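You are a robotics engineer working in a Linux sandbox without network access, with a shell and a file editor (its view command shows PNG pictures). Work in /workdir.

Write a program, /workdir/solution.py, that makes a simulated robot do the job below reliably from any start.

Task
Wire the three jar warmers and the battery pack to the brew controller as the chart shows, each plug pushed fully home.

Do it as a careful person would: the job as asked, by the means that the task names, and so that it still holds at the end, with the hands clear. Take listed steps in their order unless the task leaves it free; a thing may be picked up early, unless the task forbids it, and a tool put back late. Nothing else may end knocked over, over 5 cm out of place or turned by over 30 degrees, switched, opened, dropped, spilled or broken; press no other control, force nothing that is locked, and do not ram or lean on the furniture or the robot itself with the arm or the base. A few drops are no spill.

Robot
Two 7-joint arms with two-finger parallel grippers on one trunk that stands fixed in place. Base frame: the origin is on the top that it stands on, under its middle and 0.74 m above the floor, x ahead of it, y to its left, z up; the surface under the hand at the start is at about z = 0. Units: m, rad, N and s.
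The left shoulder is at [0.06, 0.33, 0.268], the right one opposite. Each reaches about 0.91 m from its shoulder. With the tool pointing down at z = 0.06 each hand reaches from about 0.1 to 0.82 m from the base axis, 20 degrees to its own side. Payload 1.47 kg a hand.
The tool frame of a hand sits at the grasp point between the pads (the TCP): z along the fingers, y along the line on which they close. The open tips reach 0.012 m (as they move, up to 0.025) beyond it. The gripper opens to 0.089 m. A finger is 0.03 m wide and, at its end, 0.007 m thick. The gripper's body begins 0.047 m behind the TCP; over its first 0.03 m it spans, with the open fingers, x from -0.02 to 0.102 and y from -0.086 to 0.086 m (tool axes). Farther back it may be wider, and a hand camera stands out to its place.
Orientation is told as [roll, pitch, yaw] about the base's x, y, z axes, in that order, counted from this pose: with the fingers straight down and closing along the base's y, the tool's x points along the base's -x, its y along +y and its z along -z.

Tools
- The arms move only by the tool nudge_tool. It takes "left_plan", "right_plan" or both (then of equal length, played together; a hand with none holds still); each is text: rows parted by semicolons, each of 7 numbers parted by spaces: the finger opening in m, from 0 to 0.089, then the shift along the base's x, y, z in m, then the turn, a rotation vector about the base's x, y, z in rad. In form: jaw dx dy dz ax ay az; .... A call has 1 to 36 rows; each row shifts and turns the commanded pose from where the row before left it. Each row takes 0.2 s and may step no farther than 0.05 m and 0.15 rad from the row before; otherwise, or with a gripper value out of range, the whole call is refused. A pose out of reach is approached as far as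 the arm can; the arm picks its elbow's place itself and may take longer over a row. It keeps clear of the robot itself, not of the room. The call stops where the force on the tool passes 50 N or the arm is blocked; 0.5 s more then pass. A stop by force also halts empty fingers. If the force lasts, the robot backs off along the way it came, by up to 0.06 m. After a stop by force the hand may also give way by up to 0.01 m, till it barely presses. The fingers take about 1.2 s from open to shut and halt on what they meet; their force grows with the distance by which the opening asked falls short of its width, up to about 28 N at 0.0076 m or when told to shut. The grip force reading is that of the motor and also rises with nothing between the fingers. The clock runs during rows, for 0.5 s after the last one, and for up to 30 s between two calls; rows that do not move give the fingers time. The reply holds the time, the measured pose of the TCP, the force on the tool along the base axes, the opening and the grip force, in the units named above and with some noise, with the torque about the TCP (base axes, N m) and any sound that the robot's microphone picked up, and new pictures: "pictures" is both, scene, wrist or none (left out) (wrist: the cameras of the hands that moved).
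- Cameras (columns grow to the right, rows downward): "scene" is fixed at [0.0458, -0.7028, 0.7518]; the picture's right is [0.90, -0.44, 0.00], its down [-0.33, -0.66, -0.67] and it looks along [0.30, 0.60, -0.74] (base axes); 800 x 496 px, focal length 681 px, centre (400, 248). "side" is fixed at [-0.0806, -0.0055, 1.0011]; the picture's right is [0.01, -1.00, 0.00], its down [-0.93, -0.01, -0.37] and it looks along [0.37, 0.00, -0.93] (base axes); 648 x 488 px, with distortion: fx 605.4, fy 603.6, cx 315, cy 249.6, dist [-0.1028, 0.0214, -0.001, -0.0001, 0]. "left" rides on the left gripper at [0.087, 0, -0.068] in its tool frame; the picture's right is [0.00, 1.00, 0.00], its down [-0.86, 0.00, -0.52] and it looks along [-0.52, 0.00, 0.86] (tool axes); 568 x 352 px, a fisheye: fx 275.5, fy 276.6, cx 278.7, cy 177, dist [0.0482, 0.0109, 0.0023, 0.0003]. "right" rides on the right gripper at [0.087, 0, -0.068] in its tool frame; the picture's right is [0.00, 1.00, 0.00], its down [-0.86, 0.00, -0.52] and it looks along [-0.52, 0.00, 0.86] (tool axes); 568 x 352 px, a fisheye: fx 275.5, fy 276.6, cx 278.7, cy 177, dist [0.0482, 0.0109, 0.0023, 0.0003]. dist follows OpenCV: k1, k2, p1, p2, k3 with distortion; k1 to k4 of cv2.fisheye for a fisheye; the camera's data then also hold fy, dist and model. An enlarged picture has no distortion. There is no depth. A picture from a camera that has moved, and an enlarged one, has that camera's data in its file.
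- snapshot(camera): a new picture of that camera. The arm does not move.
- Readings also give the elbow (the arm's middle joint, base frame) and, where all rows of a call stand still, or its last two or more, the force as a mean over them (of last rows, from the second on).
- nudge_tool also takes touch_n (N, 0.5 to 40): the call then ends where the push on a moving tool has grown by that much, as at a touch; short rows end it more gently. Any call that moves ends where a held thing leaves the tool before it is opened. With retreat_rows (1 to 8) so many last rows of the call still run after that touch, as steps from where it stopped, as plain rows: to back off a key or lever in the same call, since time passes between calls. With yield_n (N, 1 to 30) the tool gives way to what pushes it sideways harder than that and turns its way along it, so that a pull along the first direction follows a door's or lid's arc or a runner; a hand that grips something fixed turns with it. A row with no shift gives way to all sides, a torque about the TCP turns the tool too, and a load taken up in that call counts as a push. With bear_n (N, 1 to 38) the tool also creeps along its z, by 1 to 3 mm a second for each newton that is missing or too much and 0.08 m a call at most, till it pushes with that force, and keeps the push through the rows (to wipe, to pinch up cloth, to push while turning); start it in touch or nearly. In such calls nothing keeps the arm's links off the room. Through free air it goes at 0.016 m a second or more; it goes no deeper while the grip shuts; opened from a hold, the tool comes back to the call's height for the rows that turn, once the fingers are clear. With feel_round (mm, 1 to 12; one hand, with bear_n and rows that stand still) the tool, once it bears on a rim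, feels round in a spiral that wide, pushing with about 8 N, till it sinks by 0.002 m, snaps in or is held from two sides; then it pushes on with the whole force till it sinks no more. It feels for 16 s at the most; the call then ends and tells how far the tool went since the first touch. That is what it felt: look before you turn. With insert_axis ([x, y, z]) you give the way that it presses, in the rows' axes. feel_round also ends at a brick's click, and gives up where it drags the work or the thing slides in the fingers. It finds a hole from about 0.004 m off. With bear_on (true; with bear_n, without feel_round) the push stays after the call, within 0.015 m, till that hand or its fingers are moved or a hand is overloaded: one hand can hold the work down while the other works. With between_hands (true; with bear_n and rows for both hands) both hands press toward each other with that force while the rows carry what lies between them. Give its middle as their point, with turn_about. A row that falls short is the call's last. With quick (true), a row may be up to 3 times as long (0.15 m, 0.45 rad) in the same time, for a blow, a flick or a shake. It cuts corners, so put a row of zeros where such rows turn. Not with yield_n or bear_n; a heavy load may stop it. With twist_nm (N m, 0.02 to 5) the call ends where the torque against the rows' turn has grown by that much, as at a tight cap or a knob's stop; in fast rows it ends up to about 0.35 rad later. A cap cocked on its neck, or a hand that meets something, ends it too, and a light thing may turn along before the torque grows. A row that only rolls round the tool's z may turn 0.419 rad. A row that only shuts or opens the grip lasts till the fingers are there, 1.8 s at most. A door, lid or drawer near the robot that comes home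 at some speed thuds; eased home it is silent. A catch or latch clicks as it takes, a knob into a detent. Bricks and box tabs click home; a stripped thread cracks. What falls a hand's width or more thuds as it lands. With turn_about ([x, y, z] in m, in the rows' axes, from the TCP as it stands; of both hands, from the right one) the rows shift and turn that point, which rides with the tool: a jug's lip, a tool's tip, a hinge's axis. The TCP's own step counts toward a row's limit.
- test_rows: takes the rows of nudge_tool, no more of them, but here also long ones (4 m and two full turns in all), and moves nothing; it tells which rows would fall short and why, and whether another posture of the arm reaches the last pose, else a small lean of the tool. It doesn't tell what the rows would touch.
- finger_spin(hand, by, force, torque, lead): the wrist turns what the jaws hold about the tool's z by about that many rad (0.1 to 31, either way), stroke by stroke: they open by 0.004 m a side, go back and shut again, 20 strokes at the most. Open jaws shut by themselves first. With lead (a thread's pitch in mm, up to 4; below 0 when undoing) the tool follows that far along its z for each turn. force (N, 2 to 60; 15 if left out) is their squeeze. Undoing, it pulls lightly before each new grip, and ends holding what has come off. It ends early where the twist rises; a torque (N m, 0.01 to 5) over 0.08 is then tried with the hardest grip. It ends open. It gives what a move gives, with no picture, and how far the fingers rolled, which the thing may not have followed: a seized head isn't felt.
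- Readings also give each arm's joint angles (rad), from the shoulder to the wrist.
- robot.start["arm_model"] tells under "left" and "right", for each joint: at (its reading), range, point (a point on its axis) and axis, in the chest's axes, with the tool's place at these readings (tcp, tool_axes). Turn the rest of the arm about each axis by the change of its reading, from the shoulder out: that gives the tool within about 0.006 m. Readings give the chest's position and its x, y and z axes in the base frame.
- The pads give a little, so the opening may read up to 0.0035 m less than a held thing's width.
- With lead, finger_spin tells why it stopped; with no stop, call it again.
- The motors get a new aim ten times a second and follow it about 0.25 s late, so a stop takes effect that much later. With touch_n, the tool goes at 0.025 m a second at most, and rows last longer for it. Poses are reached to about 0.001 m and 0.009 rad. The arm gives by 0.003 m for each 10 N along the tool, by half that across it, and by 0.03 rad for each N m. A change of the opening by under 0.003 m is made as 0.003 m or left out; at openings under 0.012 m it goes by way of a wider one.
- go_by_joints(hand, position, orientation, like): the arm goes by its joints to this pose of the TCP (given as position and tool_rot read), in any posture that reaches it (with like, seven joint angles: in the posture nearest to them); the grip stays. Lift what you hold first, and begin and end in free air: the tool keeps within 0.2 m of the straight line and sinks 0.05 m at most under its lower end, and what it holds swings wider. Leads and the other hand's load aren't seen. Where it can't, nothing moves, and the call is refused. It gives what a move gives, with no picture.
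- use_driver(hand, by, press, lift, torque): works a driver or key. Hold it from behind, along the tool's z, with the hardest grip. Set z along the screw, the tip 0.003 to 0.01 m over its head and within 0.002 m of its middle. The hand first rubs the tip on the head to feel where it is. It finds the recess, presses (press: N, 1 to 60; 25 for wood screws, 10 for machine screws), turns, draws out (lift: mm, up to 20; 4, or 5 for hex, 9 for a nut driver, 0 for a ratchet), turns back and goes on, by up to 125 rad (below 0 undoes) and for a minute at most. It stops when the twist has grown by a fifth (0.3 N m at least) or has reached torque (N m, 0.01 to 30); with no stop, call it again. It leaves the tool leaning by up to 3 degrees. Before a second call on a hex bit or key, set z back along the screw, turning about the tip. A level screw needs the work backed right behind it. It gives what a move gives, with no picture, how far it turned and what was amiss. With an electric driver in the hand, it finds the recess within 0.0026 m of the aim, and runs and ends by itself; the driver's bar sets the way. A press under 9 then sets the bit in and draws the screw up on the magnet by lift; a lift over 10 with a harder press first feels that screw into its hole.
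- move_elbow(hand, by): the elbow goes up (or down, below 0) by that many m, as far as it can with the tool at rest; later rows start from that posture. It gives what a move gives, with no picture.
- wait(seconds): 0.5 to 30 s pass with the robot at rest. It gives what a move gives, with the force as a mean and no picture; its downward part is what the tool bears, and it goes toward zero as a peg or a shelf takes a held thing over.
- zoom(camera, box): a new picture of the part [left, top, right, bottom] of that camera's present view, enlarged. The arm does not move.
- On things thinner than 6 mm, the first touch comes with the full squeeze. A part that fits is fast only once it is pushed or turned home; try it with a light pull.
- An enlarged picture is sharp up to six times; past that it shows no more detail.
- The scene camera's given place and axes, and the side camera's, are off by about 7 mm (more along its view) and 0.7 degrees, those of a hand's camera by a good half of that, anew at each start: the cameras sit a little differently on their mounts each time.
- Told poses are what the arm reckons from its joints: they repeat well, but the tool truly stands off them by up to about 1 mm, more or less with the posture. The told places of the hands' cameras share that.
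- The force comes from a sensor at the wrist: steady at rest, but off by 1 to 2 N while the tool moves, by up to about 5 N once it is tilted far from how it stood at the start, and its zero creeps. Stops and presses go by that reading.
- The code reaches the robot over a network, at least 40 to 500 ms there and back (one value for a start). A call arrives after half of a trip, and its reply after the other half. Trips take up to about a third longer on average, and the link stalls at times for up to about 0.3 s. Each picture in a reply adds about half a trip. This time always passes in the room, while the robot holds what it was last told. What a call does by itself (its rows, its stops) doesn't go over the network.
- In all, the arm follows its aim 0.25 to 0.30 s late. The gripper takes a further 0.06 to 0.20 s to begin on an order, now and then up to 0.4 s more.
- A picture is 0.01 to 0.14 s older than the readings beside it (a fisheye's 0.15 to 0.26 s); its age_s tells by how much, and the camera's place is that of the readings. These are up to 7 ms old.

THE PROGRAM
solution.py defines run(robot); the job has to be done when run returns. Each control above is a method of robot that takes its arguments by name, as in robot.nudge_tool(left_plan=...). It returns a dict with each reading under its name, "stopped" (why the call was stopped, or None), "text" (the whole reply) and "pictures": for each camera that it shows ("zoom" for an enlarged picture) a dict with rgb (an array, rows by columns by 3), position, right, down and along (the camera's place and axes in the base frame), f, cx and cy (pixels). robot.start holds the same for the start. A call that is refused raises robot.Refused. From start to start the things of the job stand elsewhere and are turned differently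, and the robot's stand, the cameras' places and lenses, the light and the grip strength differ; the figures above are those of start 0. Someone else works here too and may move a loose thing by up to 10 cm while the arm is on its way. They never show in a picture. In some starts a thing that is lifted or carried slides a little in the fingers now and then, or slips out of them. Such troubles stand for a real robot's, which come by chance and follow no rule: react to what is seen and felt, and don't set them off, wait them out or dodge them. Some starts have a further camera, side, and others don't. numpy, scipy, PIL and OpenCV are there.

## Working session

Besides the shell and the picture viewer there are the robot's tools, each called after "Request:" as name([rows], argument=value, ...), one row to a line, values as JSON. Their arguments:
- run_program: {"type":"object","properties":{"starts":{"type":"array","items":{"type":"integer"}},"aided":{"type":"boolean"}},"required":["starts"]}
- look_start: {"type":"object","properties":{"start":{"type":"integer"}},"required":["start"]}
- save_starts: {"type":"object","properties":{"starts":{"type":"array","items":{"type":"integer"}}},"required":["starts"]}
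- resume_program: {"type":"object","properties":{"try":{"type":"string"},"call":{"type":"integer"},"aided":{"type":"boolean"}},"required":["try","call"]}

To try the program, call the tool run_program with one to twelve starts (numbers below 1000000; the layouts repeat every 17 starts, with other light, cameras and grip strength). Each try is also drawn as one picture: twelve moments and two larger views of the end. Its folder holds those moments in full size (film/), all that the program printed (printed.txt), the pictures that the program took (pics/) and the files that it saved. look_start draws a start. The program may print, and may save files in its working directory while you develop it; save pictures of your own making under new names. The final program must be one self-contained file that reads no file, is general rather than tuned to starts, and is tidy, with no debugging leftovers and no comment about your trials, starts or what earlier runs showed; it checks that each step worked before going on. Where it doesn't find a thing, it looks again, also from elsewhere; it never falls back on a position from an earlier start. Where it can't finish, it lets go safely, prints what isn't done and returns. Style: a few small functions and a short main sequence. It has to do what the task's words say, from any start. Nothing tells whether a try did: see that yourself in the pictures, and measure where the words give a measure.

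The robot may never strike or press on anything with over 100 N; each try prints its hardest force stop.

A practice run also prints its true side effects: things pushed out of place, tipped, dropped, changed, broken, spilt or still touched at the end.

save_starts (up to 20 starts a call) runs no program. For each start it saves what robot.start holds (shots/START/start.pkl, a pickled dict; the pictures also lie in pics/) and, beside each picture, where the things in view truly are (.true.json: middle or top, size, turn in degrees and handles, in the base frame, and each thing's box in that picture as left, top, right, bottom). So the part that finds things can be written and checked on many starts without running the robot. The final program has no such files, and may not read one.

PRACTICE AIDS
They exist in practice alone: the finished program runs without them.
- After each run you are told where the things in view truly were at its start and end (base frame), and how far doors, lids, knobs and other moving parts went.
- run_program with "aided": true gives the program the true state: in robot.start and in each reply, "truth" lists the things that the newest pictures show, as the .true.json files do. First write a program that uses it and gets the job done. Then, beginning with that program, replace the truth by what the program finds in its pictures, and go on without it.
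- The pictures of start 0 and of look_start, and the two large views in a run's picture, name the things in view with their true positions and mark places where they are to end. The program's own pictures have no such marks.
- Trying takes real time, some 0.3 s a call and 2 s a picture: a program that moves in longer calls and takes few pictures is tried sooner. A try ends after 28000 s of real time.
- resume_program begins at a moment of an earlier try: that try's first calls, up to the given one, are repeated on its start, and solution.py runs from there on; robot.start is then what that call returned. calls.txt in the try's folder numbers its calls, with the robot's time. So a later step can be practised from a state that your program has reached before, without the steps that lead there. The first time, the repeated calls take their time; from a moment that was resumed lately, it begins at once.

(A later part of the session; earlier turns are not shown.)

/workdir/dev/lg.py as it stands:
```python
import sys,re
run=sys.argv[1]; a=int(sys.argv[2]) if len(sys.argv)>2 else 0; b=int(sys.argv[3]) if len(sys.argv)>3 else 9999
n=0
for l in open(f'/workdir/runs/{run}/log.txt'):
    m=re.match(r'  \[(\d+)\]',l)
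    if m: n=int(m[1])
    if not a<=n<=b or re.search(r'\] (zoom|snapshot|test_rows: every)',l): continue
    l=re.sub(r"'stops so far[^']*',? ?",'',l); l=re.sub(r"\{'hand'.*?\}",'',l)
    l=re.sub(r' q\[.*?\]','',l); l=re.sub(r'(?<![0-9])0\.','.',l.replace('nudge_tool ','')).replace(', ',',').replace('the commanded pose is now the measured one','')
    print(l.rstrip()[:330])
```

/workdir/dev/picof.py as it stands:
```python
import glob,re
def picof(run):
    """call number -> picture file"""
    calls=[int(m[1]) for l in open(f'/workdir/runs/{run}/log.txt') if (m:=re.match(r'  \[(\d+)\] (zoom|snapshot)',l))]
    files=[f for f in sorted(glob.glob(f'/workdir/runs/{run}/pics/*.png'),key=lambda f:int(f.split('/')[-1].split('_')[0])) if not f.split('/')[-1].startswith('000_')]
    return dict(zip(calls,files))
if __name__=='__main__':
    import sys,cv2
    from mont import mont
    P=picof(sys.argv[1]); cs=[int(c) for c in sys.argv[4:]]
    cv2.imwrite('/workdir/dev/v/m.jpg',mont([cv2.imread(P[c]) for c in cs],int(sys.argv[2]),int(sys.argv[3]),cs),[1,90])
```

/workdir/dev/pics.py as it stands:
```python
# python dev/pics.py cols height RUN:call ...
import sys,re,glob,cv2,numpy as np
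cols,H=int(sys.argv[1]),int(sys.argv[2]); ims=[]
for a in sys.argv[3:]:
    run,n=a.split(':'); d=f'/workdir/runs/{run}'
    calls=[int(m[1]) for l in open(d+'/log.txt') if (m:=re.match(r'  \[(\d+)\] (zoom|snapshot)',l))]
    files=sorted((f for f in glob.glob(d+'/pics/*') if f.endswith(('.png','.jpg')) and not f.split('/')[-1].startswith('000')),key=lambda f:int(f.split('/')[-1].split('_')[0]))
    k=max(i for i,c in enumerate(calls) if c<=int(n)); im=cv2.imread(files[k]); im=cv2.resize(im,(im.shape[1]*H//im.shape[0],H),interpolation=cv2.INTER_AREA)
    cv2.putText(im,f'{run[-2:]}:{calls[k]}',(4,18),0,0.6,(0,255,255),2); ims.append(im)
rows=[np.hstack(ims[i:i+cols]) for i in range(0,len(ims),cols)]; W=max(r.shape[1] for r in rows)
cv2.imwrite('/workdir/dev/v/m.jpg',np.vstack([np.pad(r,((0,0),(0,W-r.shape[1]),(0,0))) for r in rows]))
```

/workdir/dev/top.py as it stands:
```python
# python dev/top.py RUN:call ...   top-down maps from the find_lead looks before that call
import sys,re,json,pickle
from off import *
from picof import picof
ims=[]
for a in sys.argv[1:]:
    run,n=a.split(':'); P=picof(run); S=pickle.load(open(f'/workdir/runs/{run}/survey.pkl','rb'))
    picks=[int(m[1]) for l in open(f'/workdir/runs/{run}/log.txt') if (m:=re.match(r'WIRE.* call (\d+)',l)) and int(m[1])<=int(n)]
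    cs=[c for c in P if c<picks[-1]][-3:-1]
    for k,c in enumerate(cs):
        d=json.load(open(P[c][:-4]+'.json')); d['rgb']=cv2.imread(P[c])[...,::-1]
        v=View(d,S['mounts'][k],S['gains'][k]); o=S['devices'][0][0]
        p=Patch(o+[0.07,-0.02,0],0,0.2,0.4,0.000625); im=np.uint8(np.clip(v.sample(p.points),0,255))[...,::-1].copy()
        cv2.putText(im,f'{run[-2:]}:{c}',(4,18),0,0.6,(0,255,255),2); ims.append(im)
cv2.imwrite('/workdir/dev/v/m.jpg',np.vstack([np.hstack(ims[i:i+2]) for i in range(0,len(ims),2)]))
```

```bash
cd /workdir && grep -n 'GRIP jammed\|GRIP pressed\|TROUBLE' runs/032_start124/log.txt | cut -c1-60 | sed -n 11,20p; grep -n 'GRIP\|TROUBLE' runs/032_start120/log.txt | cut -c1-60 | sed -n 30,42p;  python dev/pics.py 3 420 032_start124:599 032_start124:618 032_start124:722 032_start120:612 032_start120:632 032_start120:740
```

```text
808:GRIP jammed left red call 617 width 0.0128 truth None ('
840:GRIP jammed left red call 636 width 0.0131 truth None ('
876:GRIP jammed left red call 657 width 0.0128 truth None ('
912:GRIP jammed left red call 678 width 0.0128 truth None ('
942:GRIP jammed left red call 696 width 0.0128 truth None ('
982:GRIP jammed left red call 719 width 0.0128 truth None ('
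985:TROUBLE a plug would not go home 721
1045:GRIP pressed left red call 764 width 0.0128 truth None 
1085:GRIP pressed right red call 790 width 0.0128 truth None
1224:GRIP pressed left white call 903 width 0.0168 truth Non
733:GRIP pressed left blue call 550 width 0.0127 truth None 
774:GRIP caught right red call 586 width 0.0131 truth None 
799:GRIP caught left red call 608 width 0.0131 truth None 
804:GRIP hover left red call 612 width 0.0131 truth None ('f
829:GRIP jammed left red call 627 width 0.0127 truth None ('
833:GRIP hover left red call 630 width 0.0127 truth None ('f
858:GRIP jammed left red call 645 width 0.0127 truth None ('
862:GRIP hover left red call 648 width 0.0127 truth None ('f
886:GRIP jammed left red call 662 width 0.0127 truth None ('
890:GRIP hover left red call 665 width 0.0127 truth None ('f
916:GRIP jammed left red call 680 width 0.0127 truth None ('
920:GRIP hover left red call 683 width 0.0127 truth None ('f
948:GRIP jammed left red call 699 width 0.0127 truth None ('
```

View /workdir/dev/v/m.jpg

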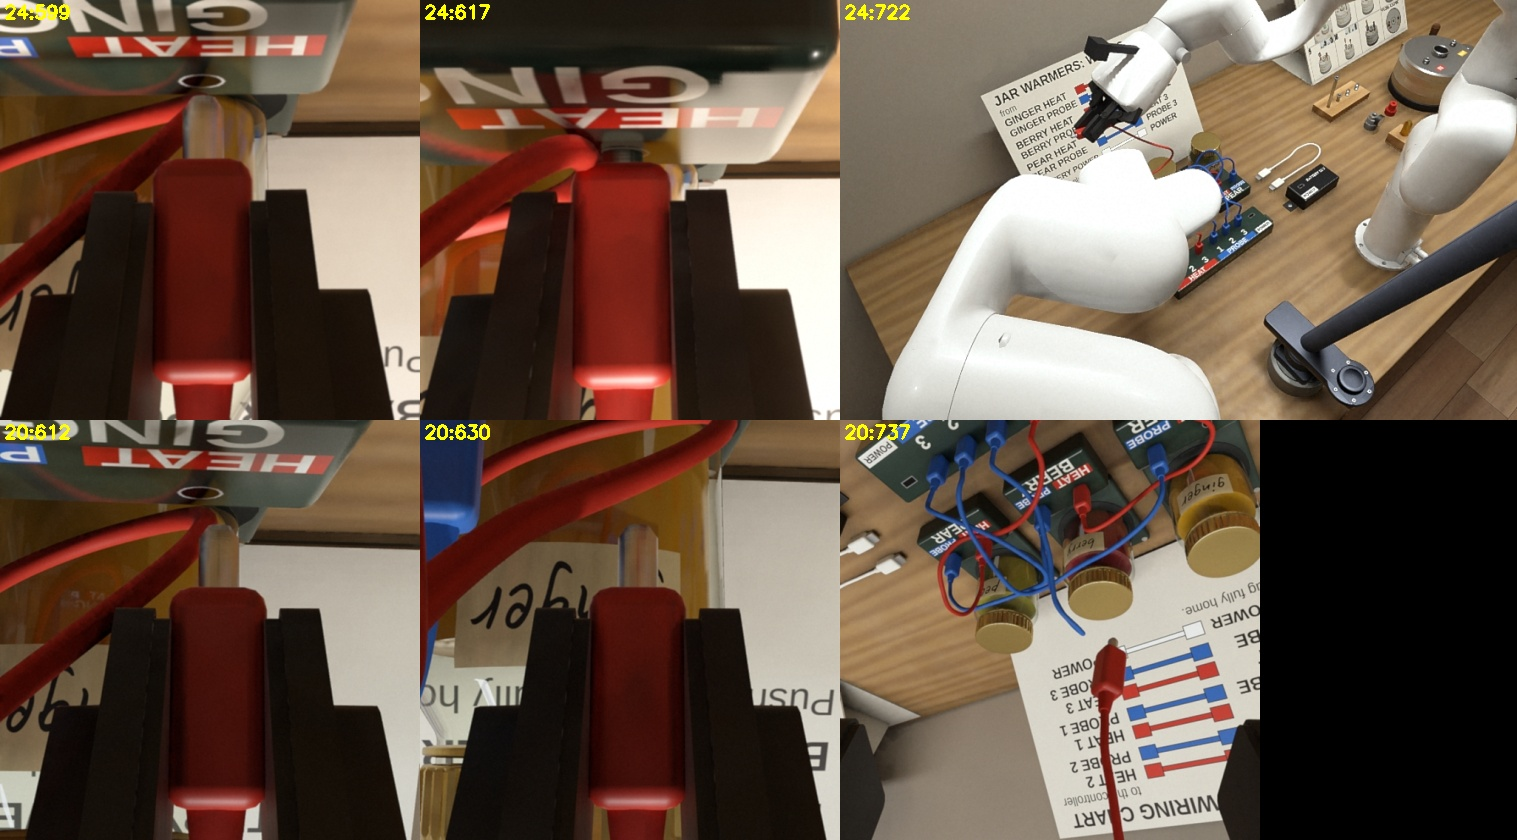

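```bash
cd /workdir/dev && python top.py 032_start118:141 032_start120:142 032_start124:139 032_start117:146 032_start127:148 && cp v/m.jpg v/m1.jpg && python top.py 032_start118:564 032_start120:571 032_start124:558 032_start117:620 032_start127:575
```

```text
(no output)
```

View /workdir/dev/v/m1.jpg

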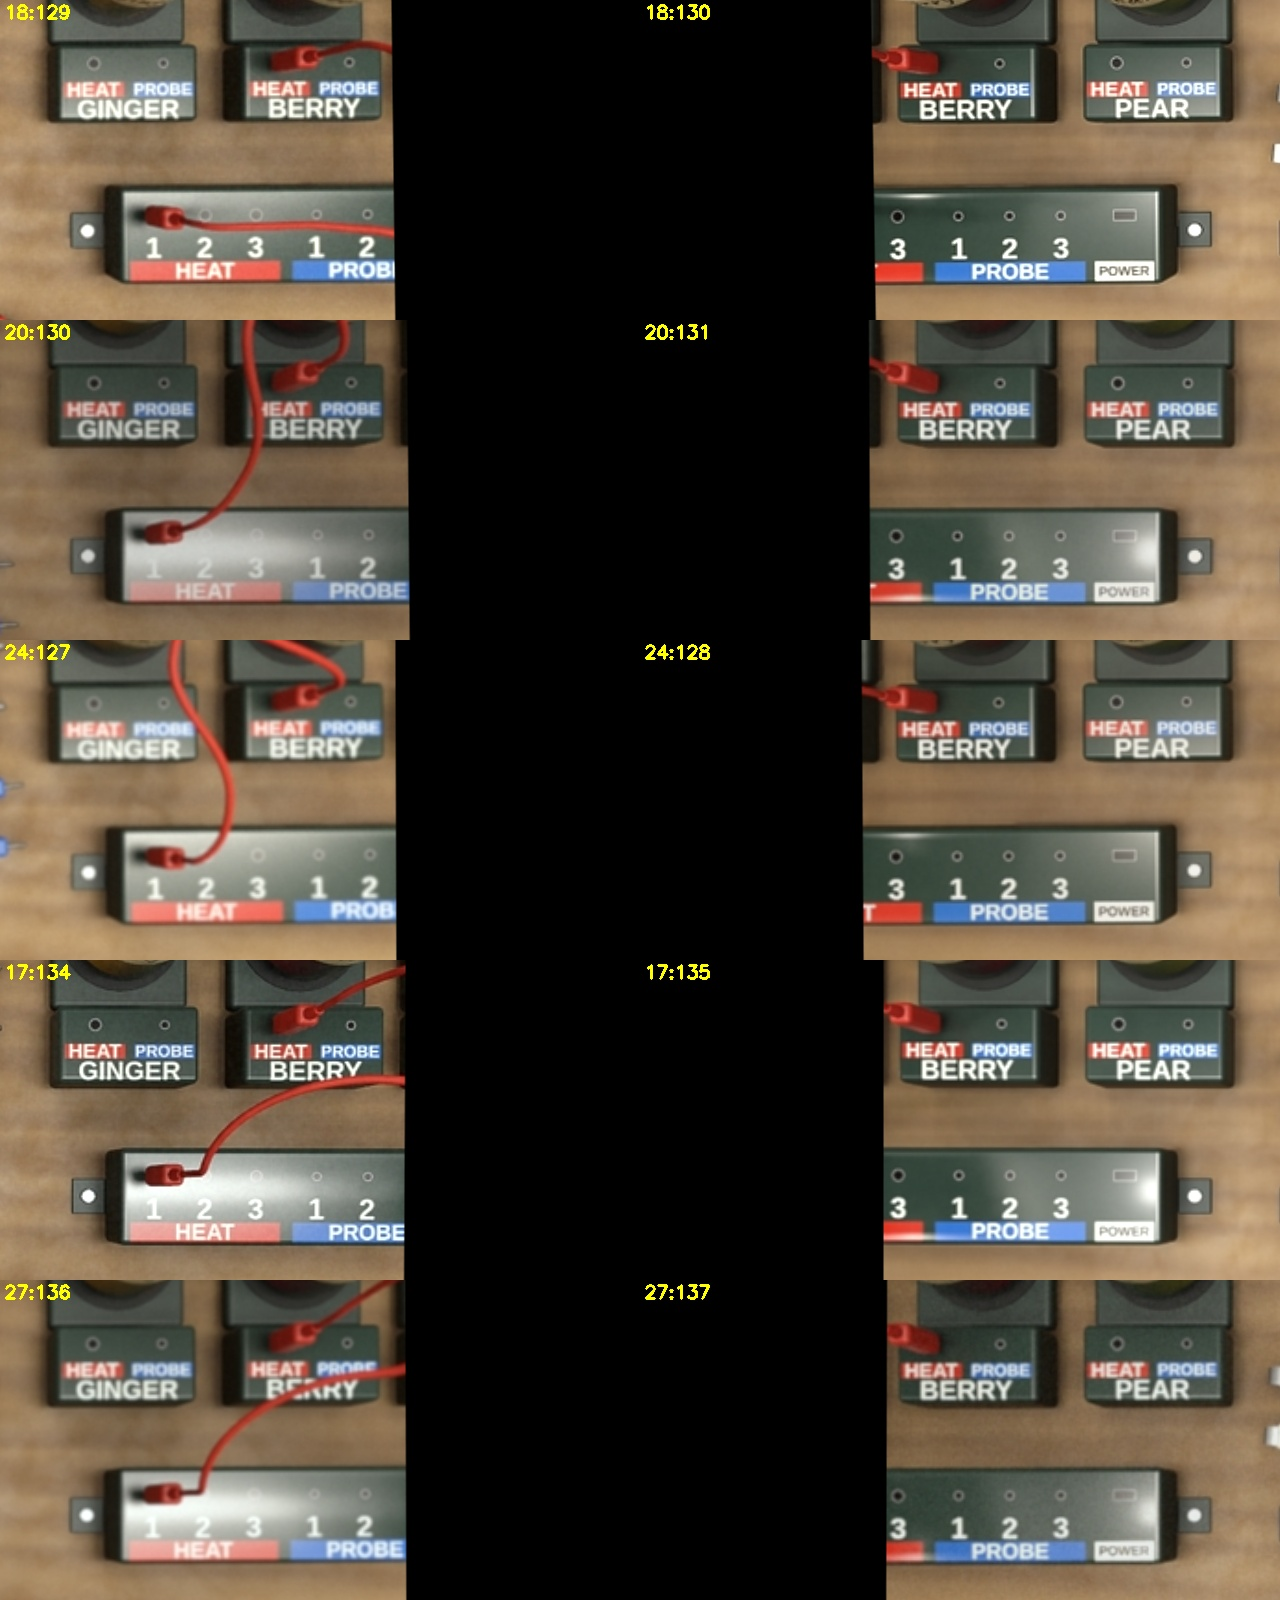

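View /workdir/dev/v/m.jpg

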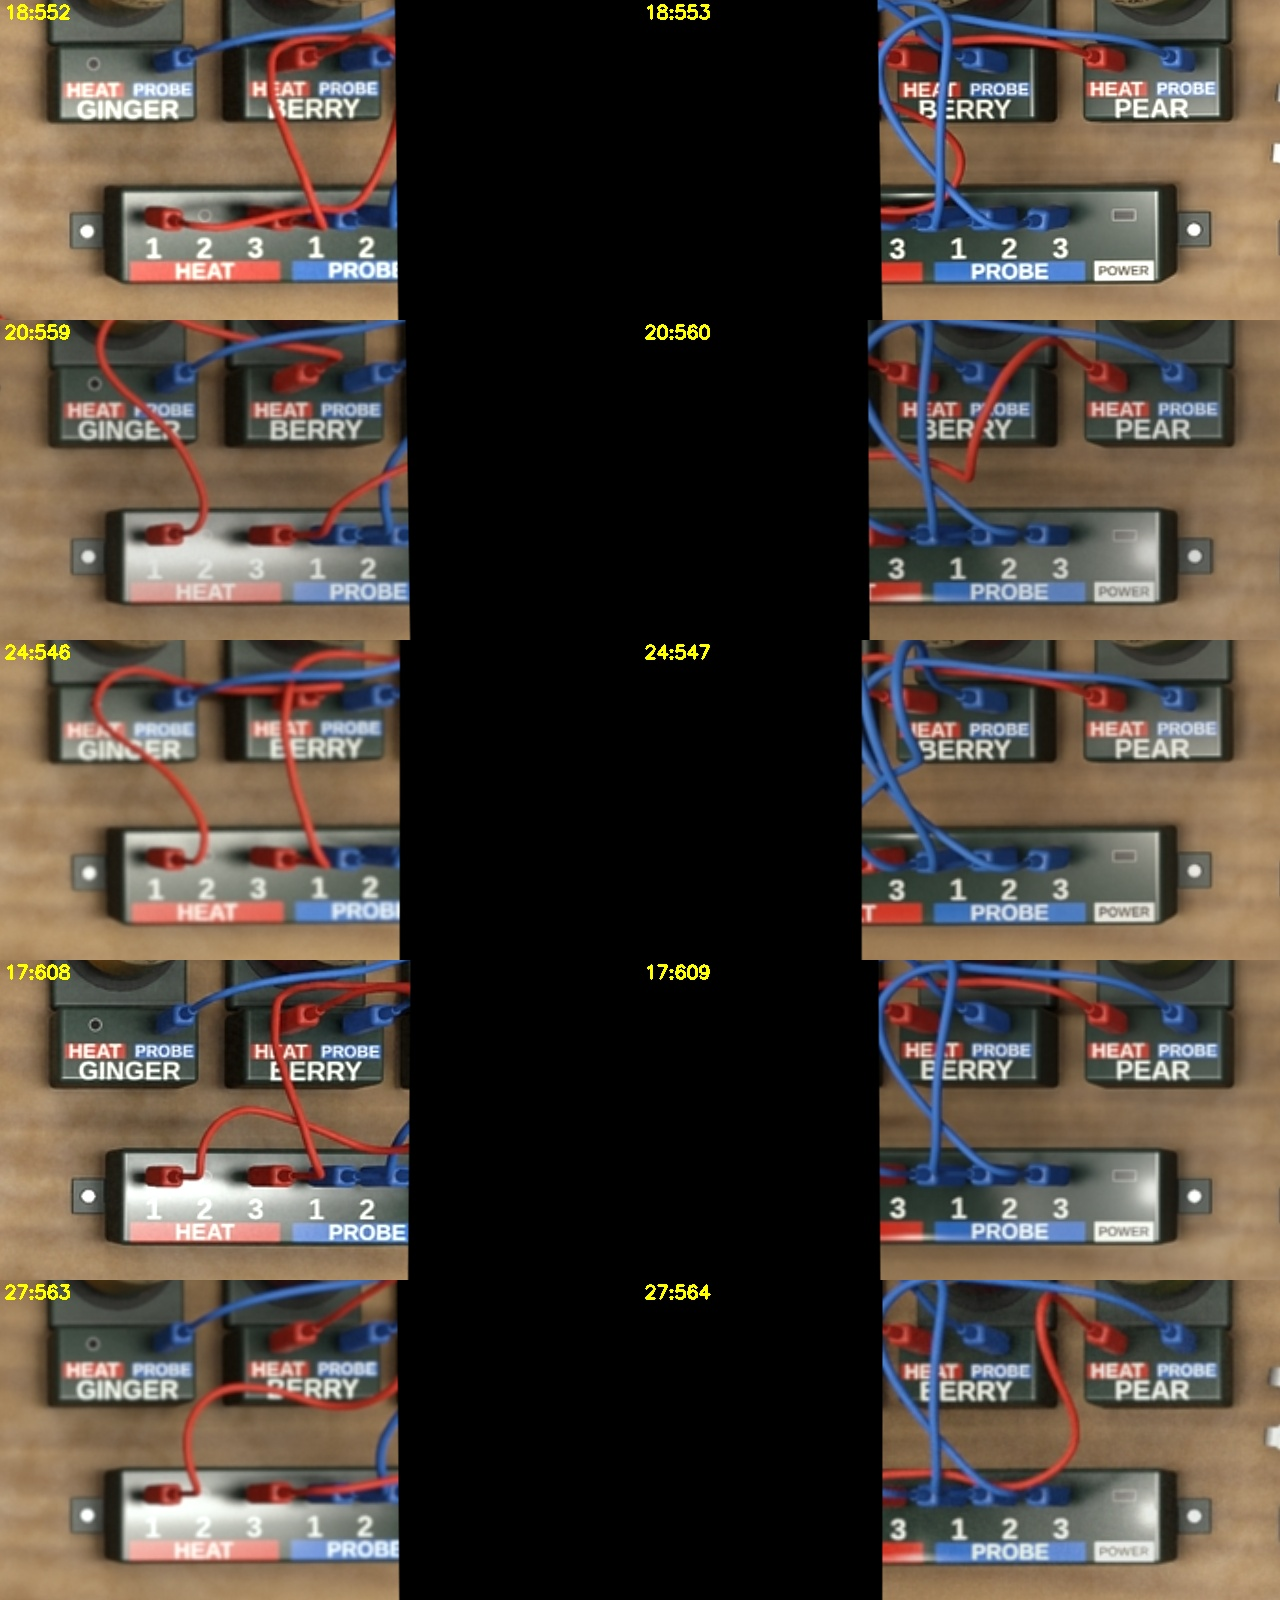

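```bash
cd /workdir && python dev/pl.py 032_start126 ' ' | cut -c1-330 | sed -n 10,30p; python dev/pl.py 032_start117 ' ' | cut -c1-330 | sed -n 4,14p;  python dev/pl.py 032_start119 ' ' | cut -c1-330 | sed -n 2,30p; for s in 121 125; do python dev/pl.py 032_start$s ' w ' | cut -c1-330; done
```

```text
445 r r None L(-28,14).3 T-2.1 F(-.3,-1.4,-4.5)x -4.7/11 -4.7/18 -7.2/16 -8.9/16s -8.9/21s -8.9/23s E.30 OK None
523 l r None L(-27,-1)1.6 T-2.5 -2.5/-0 -2.4/6 -3.7/11 -4.3/14 -5.1/19 -8.3/14s -9.1/18s -9.1/25sm.14 E.00 OK None
TROUBLE the left hand fell short of its goal (stopped in row 10 (left hand): the force on the tool passed its limit at 63 N (the readings are from after the stop); the commanded pose is now the measured one) 542
553 r r None L(-27,13).6 T-.3 F(-.2,-2.0,-4.0)x -4.0/7 -4.1/12 -4.2/18 -7.0/17 -8.8/18s -8.9/23s E.30 OK None
631 l b None L(-20,13)7.2 T7.1 F(8.2,.8,-8.3) -8.3/0 -8.3/4 -8.4/10 -8.3/13 -8.3/16 -8.4/22 -8.4/24 -8.5/27m-.11 -8.6/28 -8.7/30 -8.8/32 E.00 JAM None
655 l b None L(-3,1)5.0 T-8.8 -8.8/5 -8.8/10 -8.8/13 -8.9/17 -8.8/22 -8.9/25 -8.9/27 -8.9/29 -9.0/30 E.30 JAM None
675 l b None L(-18,14)4.8 T-9.0 -9.0/2 -9.0/8 -9.0/12 -9.0/16 -9.1/21 -9.0/24 -9.1/28 -9.4/31 -9.5/34 -9.5/37 -9.5/36 -9.6/38 E.40 JAM None
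698 l b None L(-9,16)4.6 T-9.5 -9.5/4 -9.5/9 -9.5/12 -9.6/15 -9.5/21 -9.6/23 -9.6/29 -9.7/32 -9.7/36 -9.8/37 -9.9/36 -9.9/38 E.30 JAM None
721 l b None L(-3,5)4.0 T-9.8 -9.8/5 -9.7/9 -9.8/13 -9.8/18 -9.8/21 -9.8/27 -9.9/30 -9.9/32 -10.0/36 -10.0/37 E.20 JAM None
742 l b None L(-17,17)4.0 T-9.9 -9.9/4 -9.9/10 -10.0/14 -10.0/18 -9.9/21 -10.0/26 -10.0/29 -10.1/32 -10.5/36 -10.6/37 E.40 JAM None
TROUBLE a plug would not go home 762
788 l b None L(-20,13)1.5 T.5 F(.6,1.1,-5.9) -5.9/1m.10 -5.9/4 -6.1/7 -7.0/10 -7.4/14m.09 -7.7/17m.14 -12.3/13sm.10 -12.3/16sm.17 -12.2/20sm.18 -12.3/23sm.23 E.10 OK None
817 r b None L(-13,-0)-.3 T-8.6 -8.6/-2 -8.6/6 -9.7/12 -10.4/15 -12.6/14s -14.2/16sm-.11 -14.3/25sm-.13 E.30 OK None
927 l w None L(-26,0).4 T-.3 F(.8,.5,-2.1) -2.2/-0 -2.2/7 -2.3/11 -2.4/15 -4.5/16 -4.5/22 -4.5/26 -8.4/21s -8.5/23sm.12 E.10 OK None
955 r w None L(-27,1)-1.3 T-3.0 F(.9,1.2,-5.0) -5.0/0 -5.0/8 -5.5/16 -8.3/13 -9.4/20sm.09 -9.5/22sm.12 -9.6/25sm.12 E.20 OK None
All seven leads are plugged in.
187 l b None L(-27,-0)-.1 T-8.8 -8.8/0 -8.7/5 -8.8/9 -10.2/12 -12.3/12 -14.2/13s -14.2/16s -14.2/21s -14.2/22s -14.3/24s E.20 OK None
214 r b None L(-26,1)-1.3 T-7.0 -7.0/-2 -7.4/4 -9.2/7 -10.5/13 -12.5/14 -14.1/14s -15.4/28sm-.20 E2.20 JAM None
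   [230]heard: pop
232 r b None L(-20,-13)-1.1 T-5.8 -5.8/0 -7.2/5 -8.6/6 -10.1/12 -11.2/18 -14.0/14s -15.1/21s -15.2/27s E2.40 JAM None
   [249]heard: pop
251 r b None L(-21,13)-1.2 T-5.8 -5.8/0 -7.3/4 -9.0/6 -9.8/12 -12.1/14 -13.7/14s -15.1/28s E1.10 JAM None
   [267]heard: pop
269 r b None L(-14,-0)-1.2 T-2.4 F(3.4,-.2,-17.3)x -17.3/-1sm.19 -17.3/20sm.27 -17.3/18sm.25 -17.3/30sm.54 E.20 OK None
344 l r None L(-27,-1).2 T-2.4 -2.4/0 -2.4/4 -2.5/8 -3.5/11 -4.0/13 -4.7/16 -8.7/14s -9.3/15s -9.3/20s -9.3/22s E.10 OK None
371 r r None L(-26,0)-1.1 T-3.9 -3.9/1 -4.0/7 -4.8/7 -6.0/13 -6.4/16 -9.4/14s -10.8/14s -10.9/23s E.30 OK None
449 l b None L(-27,-0)-1.0 T-9.4 -9.4/1 -9.4/4 -9.4/7 -10.6/11 -11.1/13 -15.3/10s -15.3/15s -15.3/18sm.10 -15.3/20s -15.3/22sm.16 E.00 OK None
81 r r None L(-27,1).7 T.1 F(-1.1,-.5,-8.3) -8.3/1s -8.3/7sm.11 -8.4/17sm.11 -8.4/18sm.19 -8.4/22sm.24 E.20 OK None
104 l r None L(-26,-0)1.2 T-4.1 -4.1/-1 -4.0/7 -5.5/8 -7.9/11sm.10 -7.8/19sm.20 -7.8/24sm.23 E.20 OK None
180 l b None L(-27,0).9 T-.1 F(.7,.8,-7.1) -7.2/0 -7.2/5 -7.3/13 -8.0/16 -8.3/20 -12.1/16s -12.8/17s -12.8/22s E.10 OK None
207 r b None L(-27,2).1 T-.9 F(-.5,-1.1,-9.7) -9.5/0 -9.4/8 -9.8/14 -13.2/10s -13.8/17s -13.8/24sm-.14 E.20 OK None
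285 l r None L(-27,0).9 T.8 F(1.7,1.2,-4.7) -4.8/1 -4.8/5 -4.8/11m.11 -6.6/11 -8.5/12s -8.5/16s -8.6/19sm.18 -8.6/23sm.21 E.10 OK None
312 r r None L(-20,-13).1 T-.7 F(-.7,-.8,-7.8) -7.8/1s -7.9/9s -7.9/19sm.11 -7.9/22sm.13 E.20 OK None
387 l b None L(-27,0)1.1 T-.2 F(2.0,1.2,-11.7) -11.7/0s -11.7/4s -12.5/8s -12.7/11s -12.8/14sm.12 -12.8/19sm.14 -12.8/20sm.20 -12.8/22sm.16 -12.8/24sm.18 E.00 OK None
414 r b None L(-27,1).2 T-.3 F(-.4,-.5,-9.1) -9.1/0 -9.1/7 -10.6/12 -12.3/12s -13.6/12s -13.7/20s -13.7/26sm.11 E.20 OK None
493 r b None L(-27,1).5 T.5 F(-2.0,-1.3,-8.0) -7.9/0 -8.0/5 -8.0/12 -8.6/16 -9.4/19 -9.6/21 -13.6/18s -13.6/20sm.13 -13.6/25sm.16 E.20 OK None
521 l b None L(-27,0).6 T-4.2 -4.2/1 -4.2/6 -6.0/6 -6.9/9 -7.7/14 -8.4/17 -9.1/20 -11.5/18 -13.1/20s -13.2/23s E.20 OK None
601 l r None L(-27,1).8 T-3.2 -3.2/0 -3.4/7 -4.1/9 -6.4/8 -7.9/9sm.09 -8.7/14s -8.7/23sm.18 E.10 OK None
625 r r None L(-13,0)-.2 T-.7 F(-1.8,-1.9,-5.0)x -4.8/6 -4.8/15 -7.2/16 -9.7/17s -9.7/21s -9.8/24s E.20 OK None
TROUBLE2 the lead has moved 655
758 l w None L(-27,0)1.8 T1.7 F(1.5,.5,-3.0) -3.0/1 -3.0/5 -2.9/12 -3.4/15 -7.3/11s -7.3/18sm.10 -7.3/20sm.18 -7.4/24sm.14 E.10 OK None
785 r w None L(-27,1).8 T-.1 F(1.1,.6,-4.2) -4.0/1 -4.1/8 -5.4/12 -7.9/13s -8.1/20sm.13 -8.3/23sm.14 E.30 OK None
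Not done: power lead
== 2_start121 14 ok
755 l w None L(-20,13)1.0 T-.9 F(.8,-.4,-2.6)x -2.7/14 -2.9/17 -3.7/19 -3.8/23 -7.9/19s -7.9/21s -7.8/22sm-.09 E.10 OK None
781 r w None L(-26,1)-1.3 T-1.2 F(-2.8,1.3,-5.1) -5.1/1 -5.1/7 -5.4/15 -6.1/18 -8.8/18s -9.0/22s -9.1/25sm.11 E.30 JAM None
801 r w None L(-22,-12)-1.2 T-3.3 F(-3.0,1.2,-5.4) -5.5/1 -5.5/6 -5.5/16 -7.4/16 -8.8/19m-.11 -10.0/24sm-.10 E.20 OK None
== 2_start125 14 ok
745 l w None L(-27,-0).5 T-1.6 F(.7,.5,-4.0)x -3.9/14 -4.6/17 -8.6/11s -8.7/17sm.11 -8.8/23sm.17 E.10 OK None
769 r w None L(-27,1)-1.4 T-1.5 F(-2.0,1.0,-6.3) -6.3/0 -6.3/7 -7.5/13 -8.6/16m.09 -9.0/23sm.15 E.50 JAM None
787 r w None L(-22,-12)-1.7 T-4.7 -4.7/-2 -4.8/6 -5.8/10 -6.5/15 -10.6/12s -10.6/18s -10.7/24s E.30 OK None
```

```bash
cd /workdir && python dev/lg.py 032_start124 752 770 | cut -c1-200; cat runs/032_start119/printed.txt | head -30; python dev/lg.py 032_start126 618 640 | cut -c1-220; python dev/pics.py 4 400 032_start126:627 032_start126:631 032_start126:653 032_start126:788 032_start117:214 032_start117:229 032_start117:248 032_start124:764
```

```text
  [752] t=1570.9 L p[.351,.0908,.0669] r[-.003,-.731,.011] f[1.0,.4,1.4] m[-.07,.18,-.05] w.0128/27.9 {'touch_n': 7} ["stopped in row 10 (left hand): the force on the tool changed by as much as was as
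  touched [-.0004 -.001  -.0023]
  pushed [-.0004 -.001  -.0023] [.6 .3 .1] .056780423780772485 -.7310000000000001 False
  [753] t=1571.9 L p[.351,.0909,.0669] r[-.005,-.731,.011] f[-2.3,1.1,6.8] m[-.04,.22,-.03] w.0128/27.8
  pushed [-.0004 -.001  -.0023] [-2.7  1.   5.5] .0300592541437016 -.7310000000000001 False
  [754] t=1573.0 L p[.3508,.0909,.0664] r[-.005,-.737,.014] f[-1.3,2.2,9.9] m[.01,.09,-.01] w.0128/27.6
  pushed [-.0003 -.001  -.0027] [-1.7  2.1  8.6] -.015679390273171303 -.7369999999999999 False
  [755] t=1574.0 L p[.3507,.091,.0649] r[-.005,-.74,.012] f[-2.0,3.1,12.9] m[.06,.09,.03] w.0128/27.9
  pushed [-.0003 -.0009 -.0042] [-2.4  3.  11.6] -.003636847807333178 -.74 False
  [756] t=1575.0 L p[.3507,.091,.0645] r[-.005,-.743,.012] f[-3.2,2.5,16.9] m[-.02,.02,-.02] w.0128/27.8
  pushed [-.0002 -.0009 -.0046] [-3.6  2.4 15.6] -.06700612015549749 -.7430000000000001 False
  [757] t=1576.1 L p[.3506,.091,.0637] r[-.007,-.747,.014] f[-2.7,2.6,19.8] m[-.05,.0,-.04] w.0128/28.2
  pushed [-.0001 -.0009 -.0053] [-3.1  2.5 18.5] -.02333594480141745 -.7470000000000001 False
  [758] t=1577.2 L p[.3504,.091,.0633] r[-.009,-.754,.014] f[-3.0,2.8,24.6] m[-.03,-.05,-.01] w.0128/27.8
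  pushed [-.     -.001  -.0056] [-3.4  2.7 23.3] -.013311699305586604 -.7539999999999998 False
  [759] t=1578.2 L p[.35,.091,.0627] r[-.012,-.759,.017] f[-2.9,2.7,28.5] m[.0,-.13,.01] w.0128/27.5
  pushed [-.0002 -.0011 -.0061] [-3.3  2.6 27.2] -.02912617443858603 -.7590000000000001 False
  [760] t=1579.2 L p[.3502,.0914,.0621] r[-.017,-.761,.021] f[-1.1,2.0,27.5] m[-.1,-.27,-.03] w.0128/28.2  ['heard: snap']
  pushed [ .0001 -.0008 -.0067] [-1.5  1.9 26.2] -.10588246981924447 -.7609999999999999 True
  [761] t=1580.2 L p[.3504,.0916,.0623] r[-.019,-.756,.019] f[7.3,-4.0,7.4] m[-.25,-.27,-.09] w.0128/28.0 {'touch_n': 40}
  [762] t=1581.0 L p[.3507,.0916,.0625] r[-.017,-.747,.016] f[5.0,-4.2,4.3] m[-.28,-.14,-.12] w.0128/27.9 {'touch_n': 40}
  [763] t=1581.9 L p[.3507,.0914,.0625] r[-.01,-.747,.014] f[4.0,-1.8,5.8] m[-.18,-.1,-.07] w.0128/27.6 {'touch_n': 40}
  eased [-.     -.0007 -.0065] [ 3.6 -1.9  4.5] .3999999999999976
GRIP pressed left red call 764 width .0128 truth None ('front-socket',[-.2,-.6,2.5])
  [765] t=1583.5 L p[.3508,.0912,.0622] r[-.012,-.747,.014] f[.4,.6,1.5] m[-.08,.19,-.06] w.0189/.0
  [766] t=1585.4 L p[.348,.0937,.1087] r[.003,-.733,.003] f[.7,.3,.8] m[-.06,.2,-.03] w.0189/.0
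  [767] t=1589.2 L p[.2886,.144,.2597] r[.004,-.734,.003] f[.5,.3,.9] m[-.06,.12,-.04] w.0189/.0
  [768] t=1596.5 L p[.3296,.4002,.3608] r[.0,-.002,1.571] f[.1,.2,1.1] m[-.07,.0,.0] w.0189/.1
  [769] t=1604.3 R p[.2602,.0304,.1863] r[.004,-.545,-.162] f[.7,-.5,.9] m[.11,.2,.02] w.0131/28.6
  [770] t=1607.6 R p[.2424,.0235,.171] r[.002,-.732,.0] f[.0,-.4,.5] m[.08,.09,.04] w.0128/27.8
  [618] t=1377.7 R p[.3301,.0378,.5677] r[.002,1.049,-1.567] f[-.1,-.6,-.5] m[.04,.0,.0] w.0128/27.9
  [619] t=1383.3 R p[.3301,.0378,.5677] r[.0,1.049,-1.567] f[.0,-.4,-.3] m[.01,.01,.01] w.0128/27.8
  [620] t=1384.2 L p[.2578,-.0145,.3426] r[.005,-.412,.206] f[.4,-1.2,.2] m[.17,.08,.08] w.0888/.1
  [622] t=1387.5 L p[.2708,.0407,.3422] r[.005,-.424,-.6] f[.3,-1.1,.2] m[.16,.05,.05] w.0888/.1
CATCH left blue call 623 fit .93 front [.3469 .0178 .2558] way [ .0698 -.1941 -.9785] truth None
ANGLES [-.2702 -.6928  .6124]
  [624] t=1395.1 L p[.3004,-.0038,.2878] r[-.269,-.69,.599] f[-.2,-.9,.5] m[.1,.03,.08] w.0448/.0
  [625] t=1397.0 L p[.3323,.0188,.2872] r[-.274,-.696,.62] f[-.6,-1.6,.6] m[.16,.0,.14] w.0448/.0
  [626] t=1398.7 L p[.3322,.0186,.2877] r[-.274,-.696,.62] f[-.5,-1.4,.4] m[.15,-.01,.12] w.0128/28.0
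GRIP caught left blue call 627 width .0128 truth None
  [628] t=1402.6 L p[.2822,-.1784,.2413] r[.004,-.726,-.007] f[-.4,-.9,.6] m[.11,.01,.09] w.0128/27.9 R p[.3655,-.1926,.469] r[.001,1.051,-1.569] f[.1,.2,-.3] m[-.01,.02,.03] w.0128/28.2
  [629] t=1406.3 L p[.282,-.1766,.0853] r[-.003,-.728,.0] f[-.5,-1.1,.4] m[.14,-.02,.12] w.0128/28.5 R p[.3655,-.1925,.3153] r[.002,1.051,-1.576] f[.4,.0,-.1] m[-.03,.04,.07] w.0128/27.7
  [630] t=1408.0 L p[.282,-.1776,.0853] r[-.003,-.737,.0] f[-.4,-1.2,.6] m[.14,.02,.12] w.0128/27.5
GRIP hover left blue call 631 width .0128 truth None ('front-socket',[.1,-.1,25.7])
  [632] t=1410.6 L p[.2818,-.1778,.0808] r[-.003,-.737,.0] f[-.2,-1.0,1.2] m[.16,.05,.14] w.0128/27.9 {'touch_n': 7} ["stopped in row 8 (left hand): the force on the tool changed by as much as was asked; the commanded po
  level [-.02    .0127  .0072]
  [633] t=1411.4 L p[.283,-.1776,.0836] r[-.003,-.726,.0] f[-.2,-1.1,.2] m[.13,.0,.11] w.0128/27.8
  [634] t=1414.1 L p[.3079,-.1945,.0841] r[.009,-.726,-.007] f[-.2,-1.1,.5] m[.13,.02,.11] w.0128/28.0
  [635] t=1415.6 L p[.3026,-.1906,.0837] r[-.004,-.735,.002] f[-.2,-1.2,.3] m[.14,.02,.13] w.0128/28.2
  [636] t=1417.6 L p[.3023,-.1907,.0807] r[-.002,-.735,.0] f[-.5,-1.0,.8] m[.15,.01,.13] w.0128/27.9 {'touch_n': 7} ["stopped in row 7 (left hand): the force on the tool changed by as much as was asked; the commanded pos
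  touched [ .0004 -.0002  .0071]
  [637] t=1433.1 L p[.3088,-.1902,.0649] r[.007,-.764,.004] f[.2,-1.0,1.7] m[.16,.03,.15] w.0132/28.3 {'bear_n': 12,'feel_round': 6,'insert_axis': [0,0,-1]} ['the left tool went since the first touch: [.0067,.0008,-.0156
  felt [ .0082  .0008 -.0083] [ .007 -.764  .004] True
  [638] t=1434.8 L p[.3103,-.1899,.0654] r[.0,-.728,.002] f[-.4,-1.1,.8] m[.15,-.01,.12] w.0132/27.5 {'touch_n': 25}
  pushed [ .0081  .0007 -.0083] [.  .1 .2] -.02743262055535326 -.7279999999999998 False
  [639] t=1435.9 L p[.3102,-.19,.0654] r[.0,-.73,.002] f[-1.6,.2,4.8] m[.17,-.03,.14] w.0132/28.3
  pushed [ .008   .0006 -.0083] [-1.2  1.4  4.2] -.05123680520437627 -.73 False
  [640] t=1436.9 L p[.3102,-.19,.0653] r[-.002,-.731,.003] f[-2.4,.7,10.1] m[.26,-.08,.15] w.0132/27.5
  pushed [ .0081  .0006 -.0084] [-2.   1.9  9.5] -.06931269968850566 -.7309999999999999 False
```

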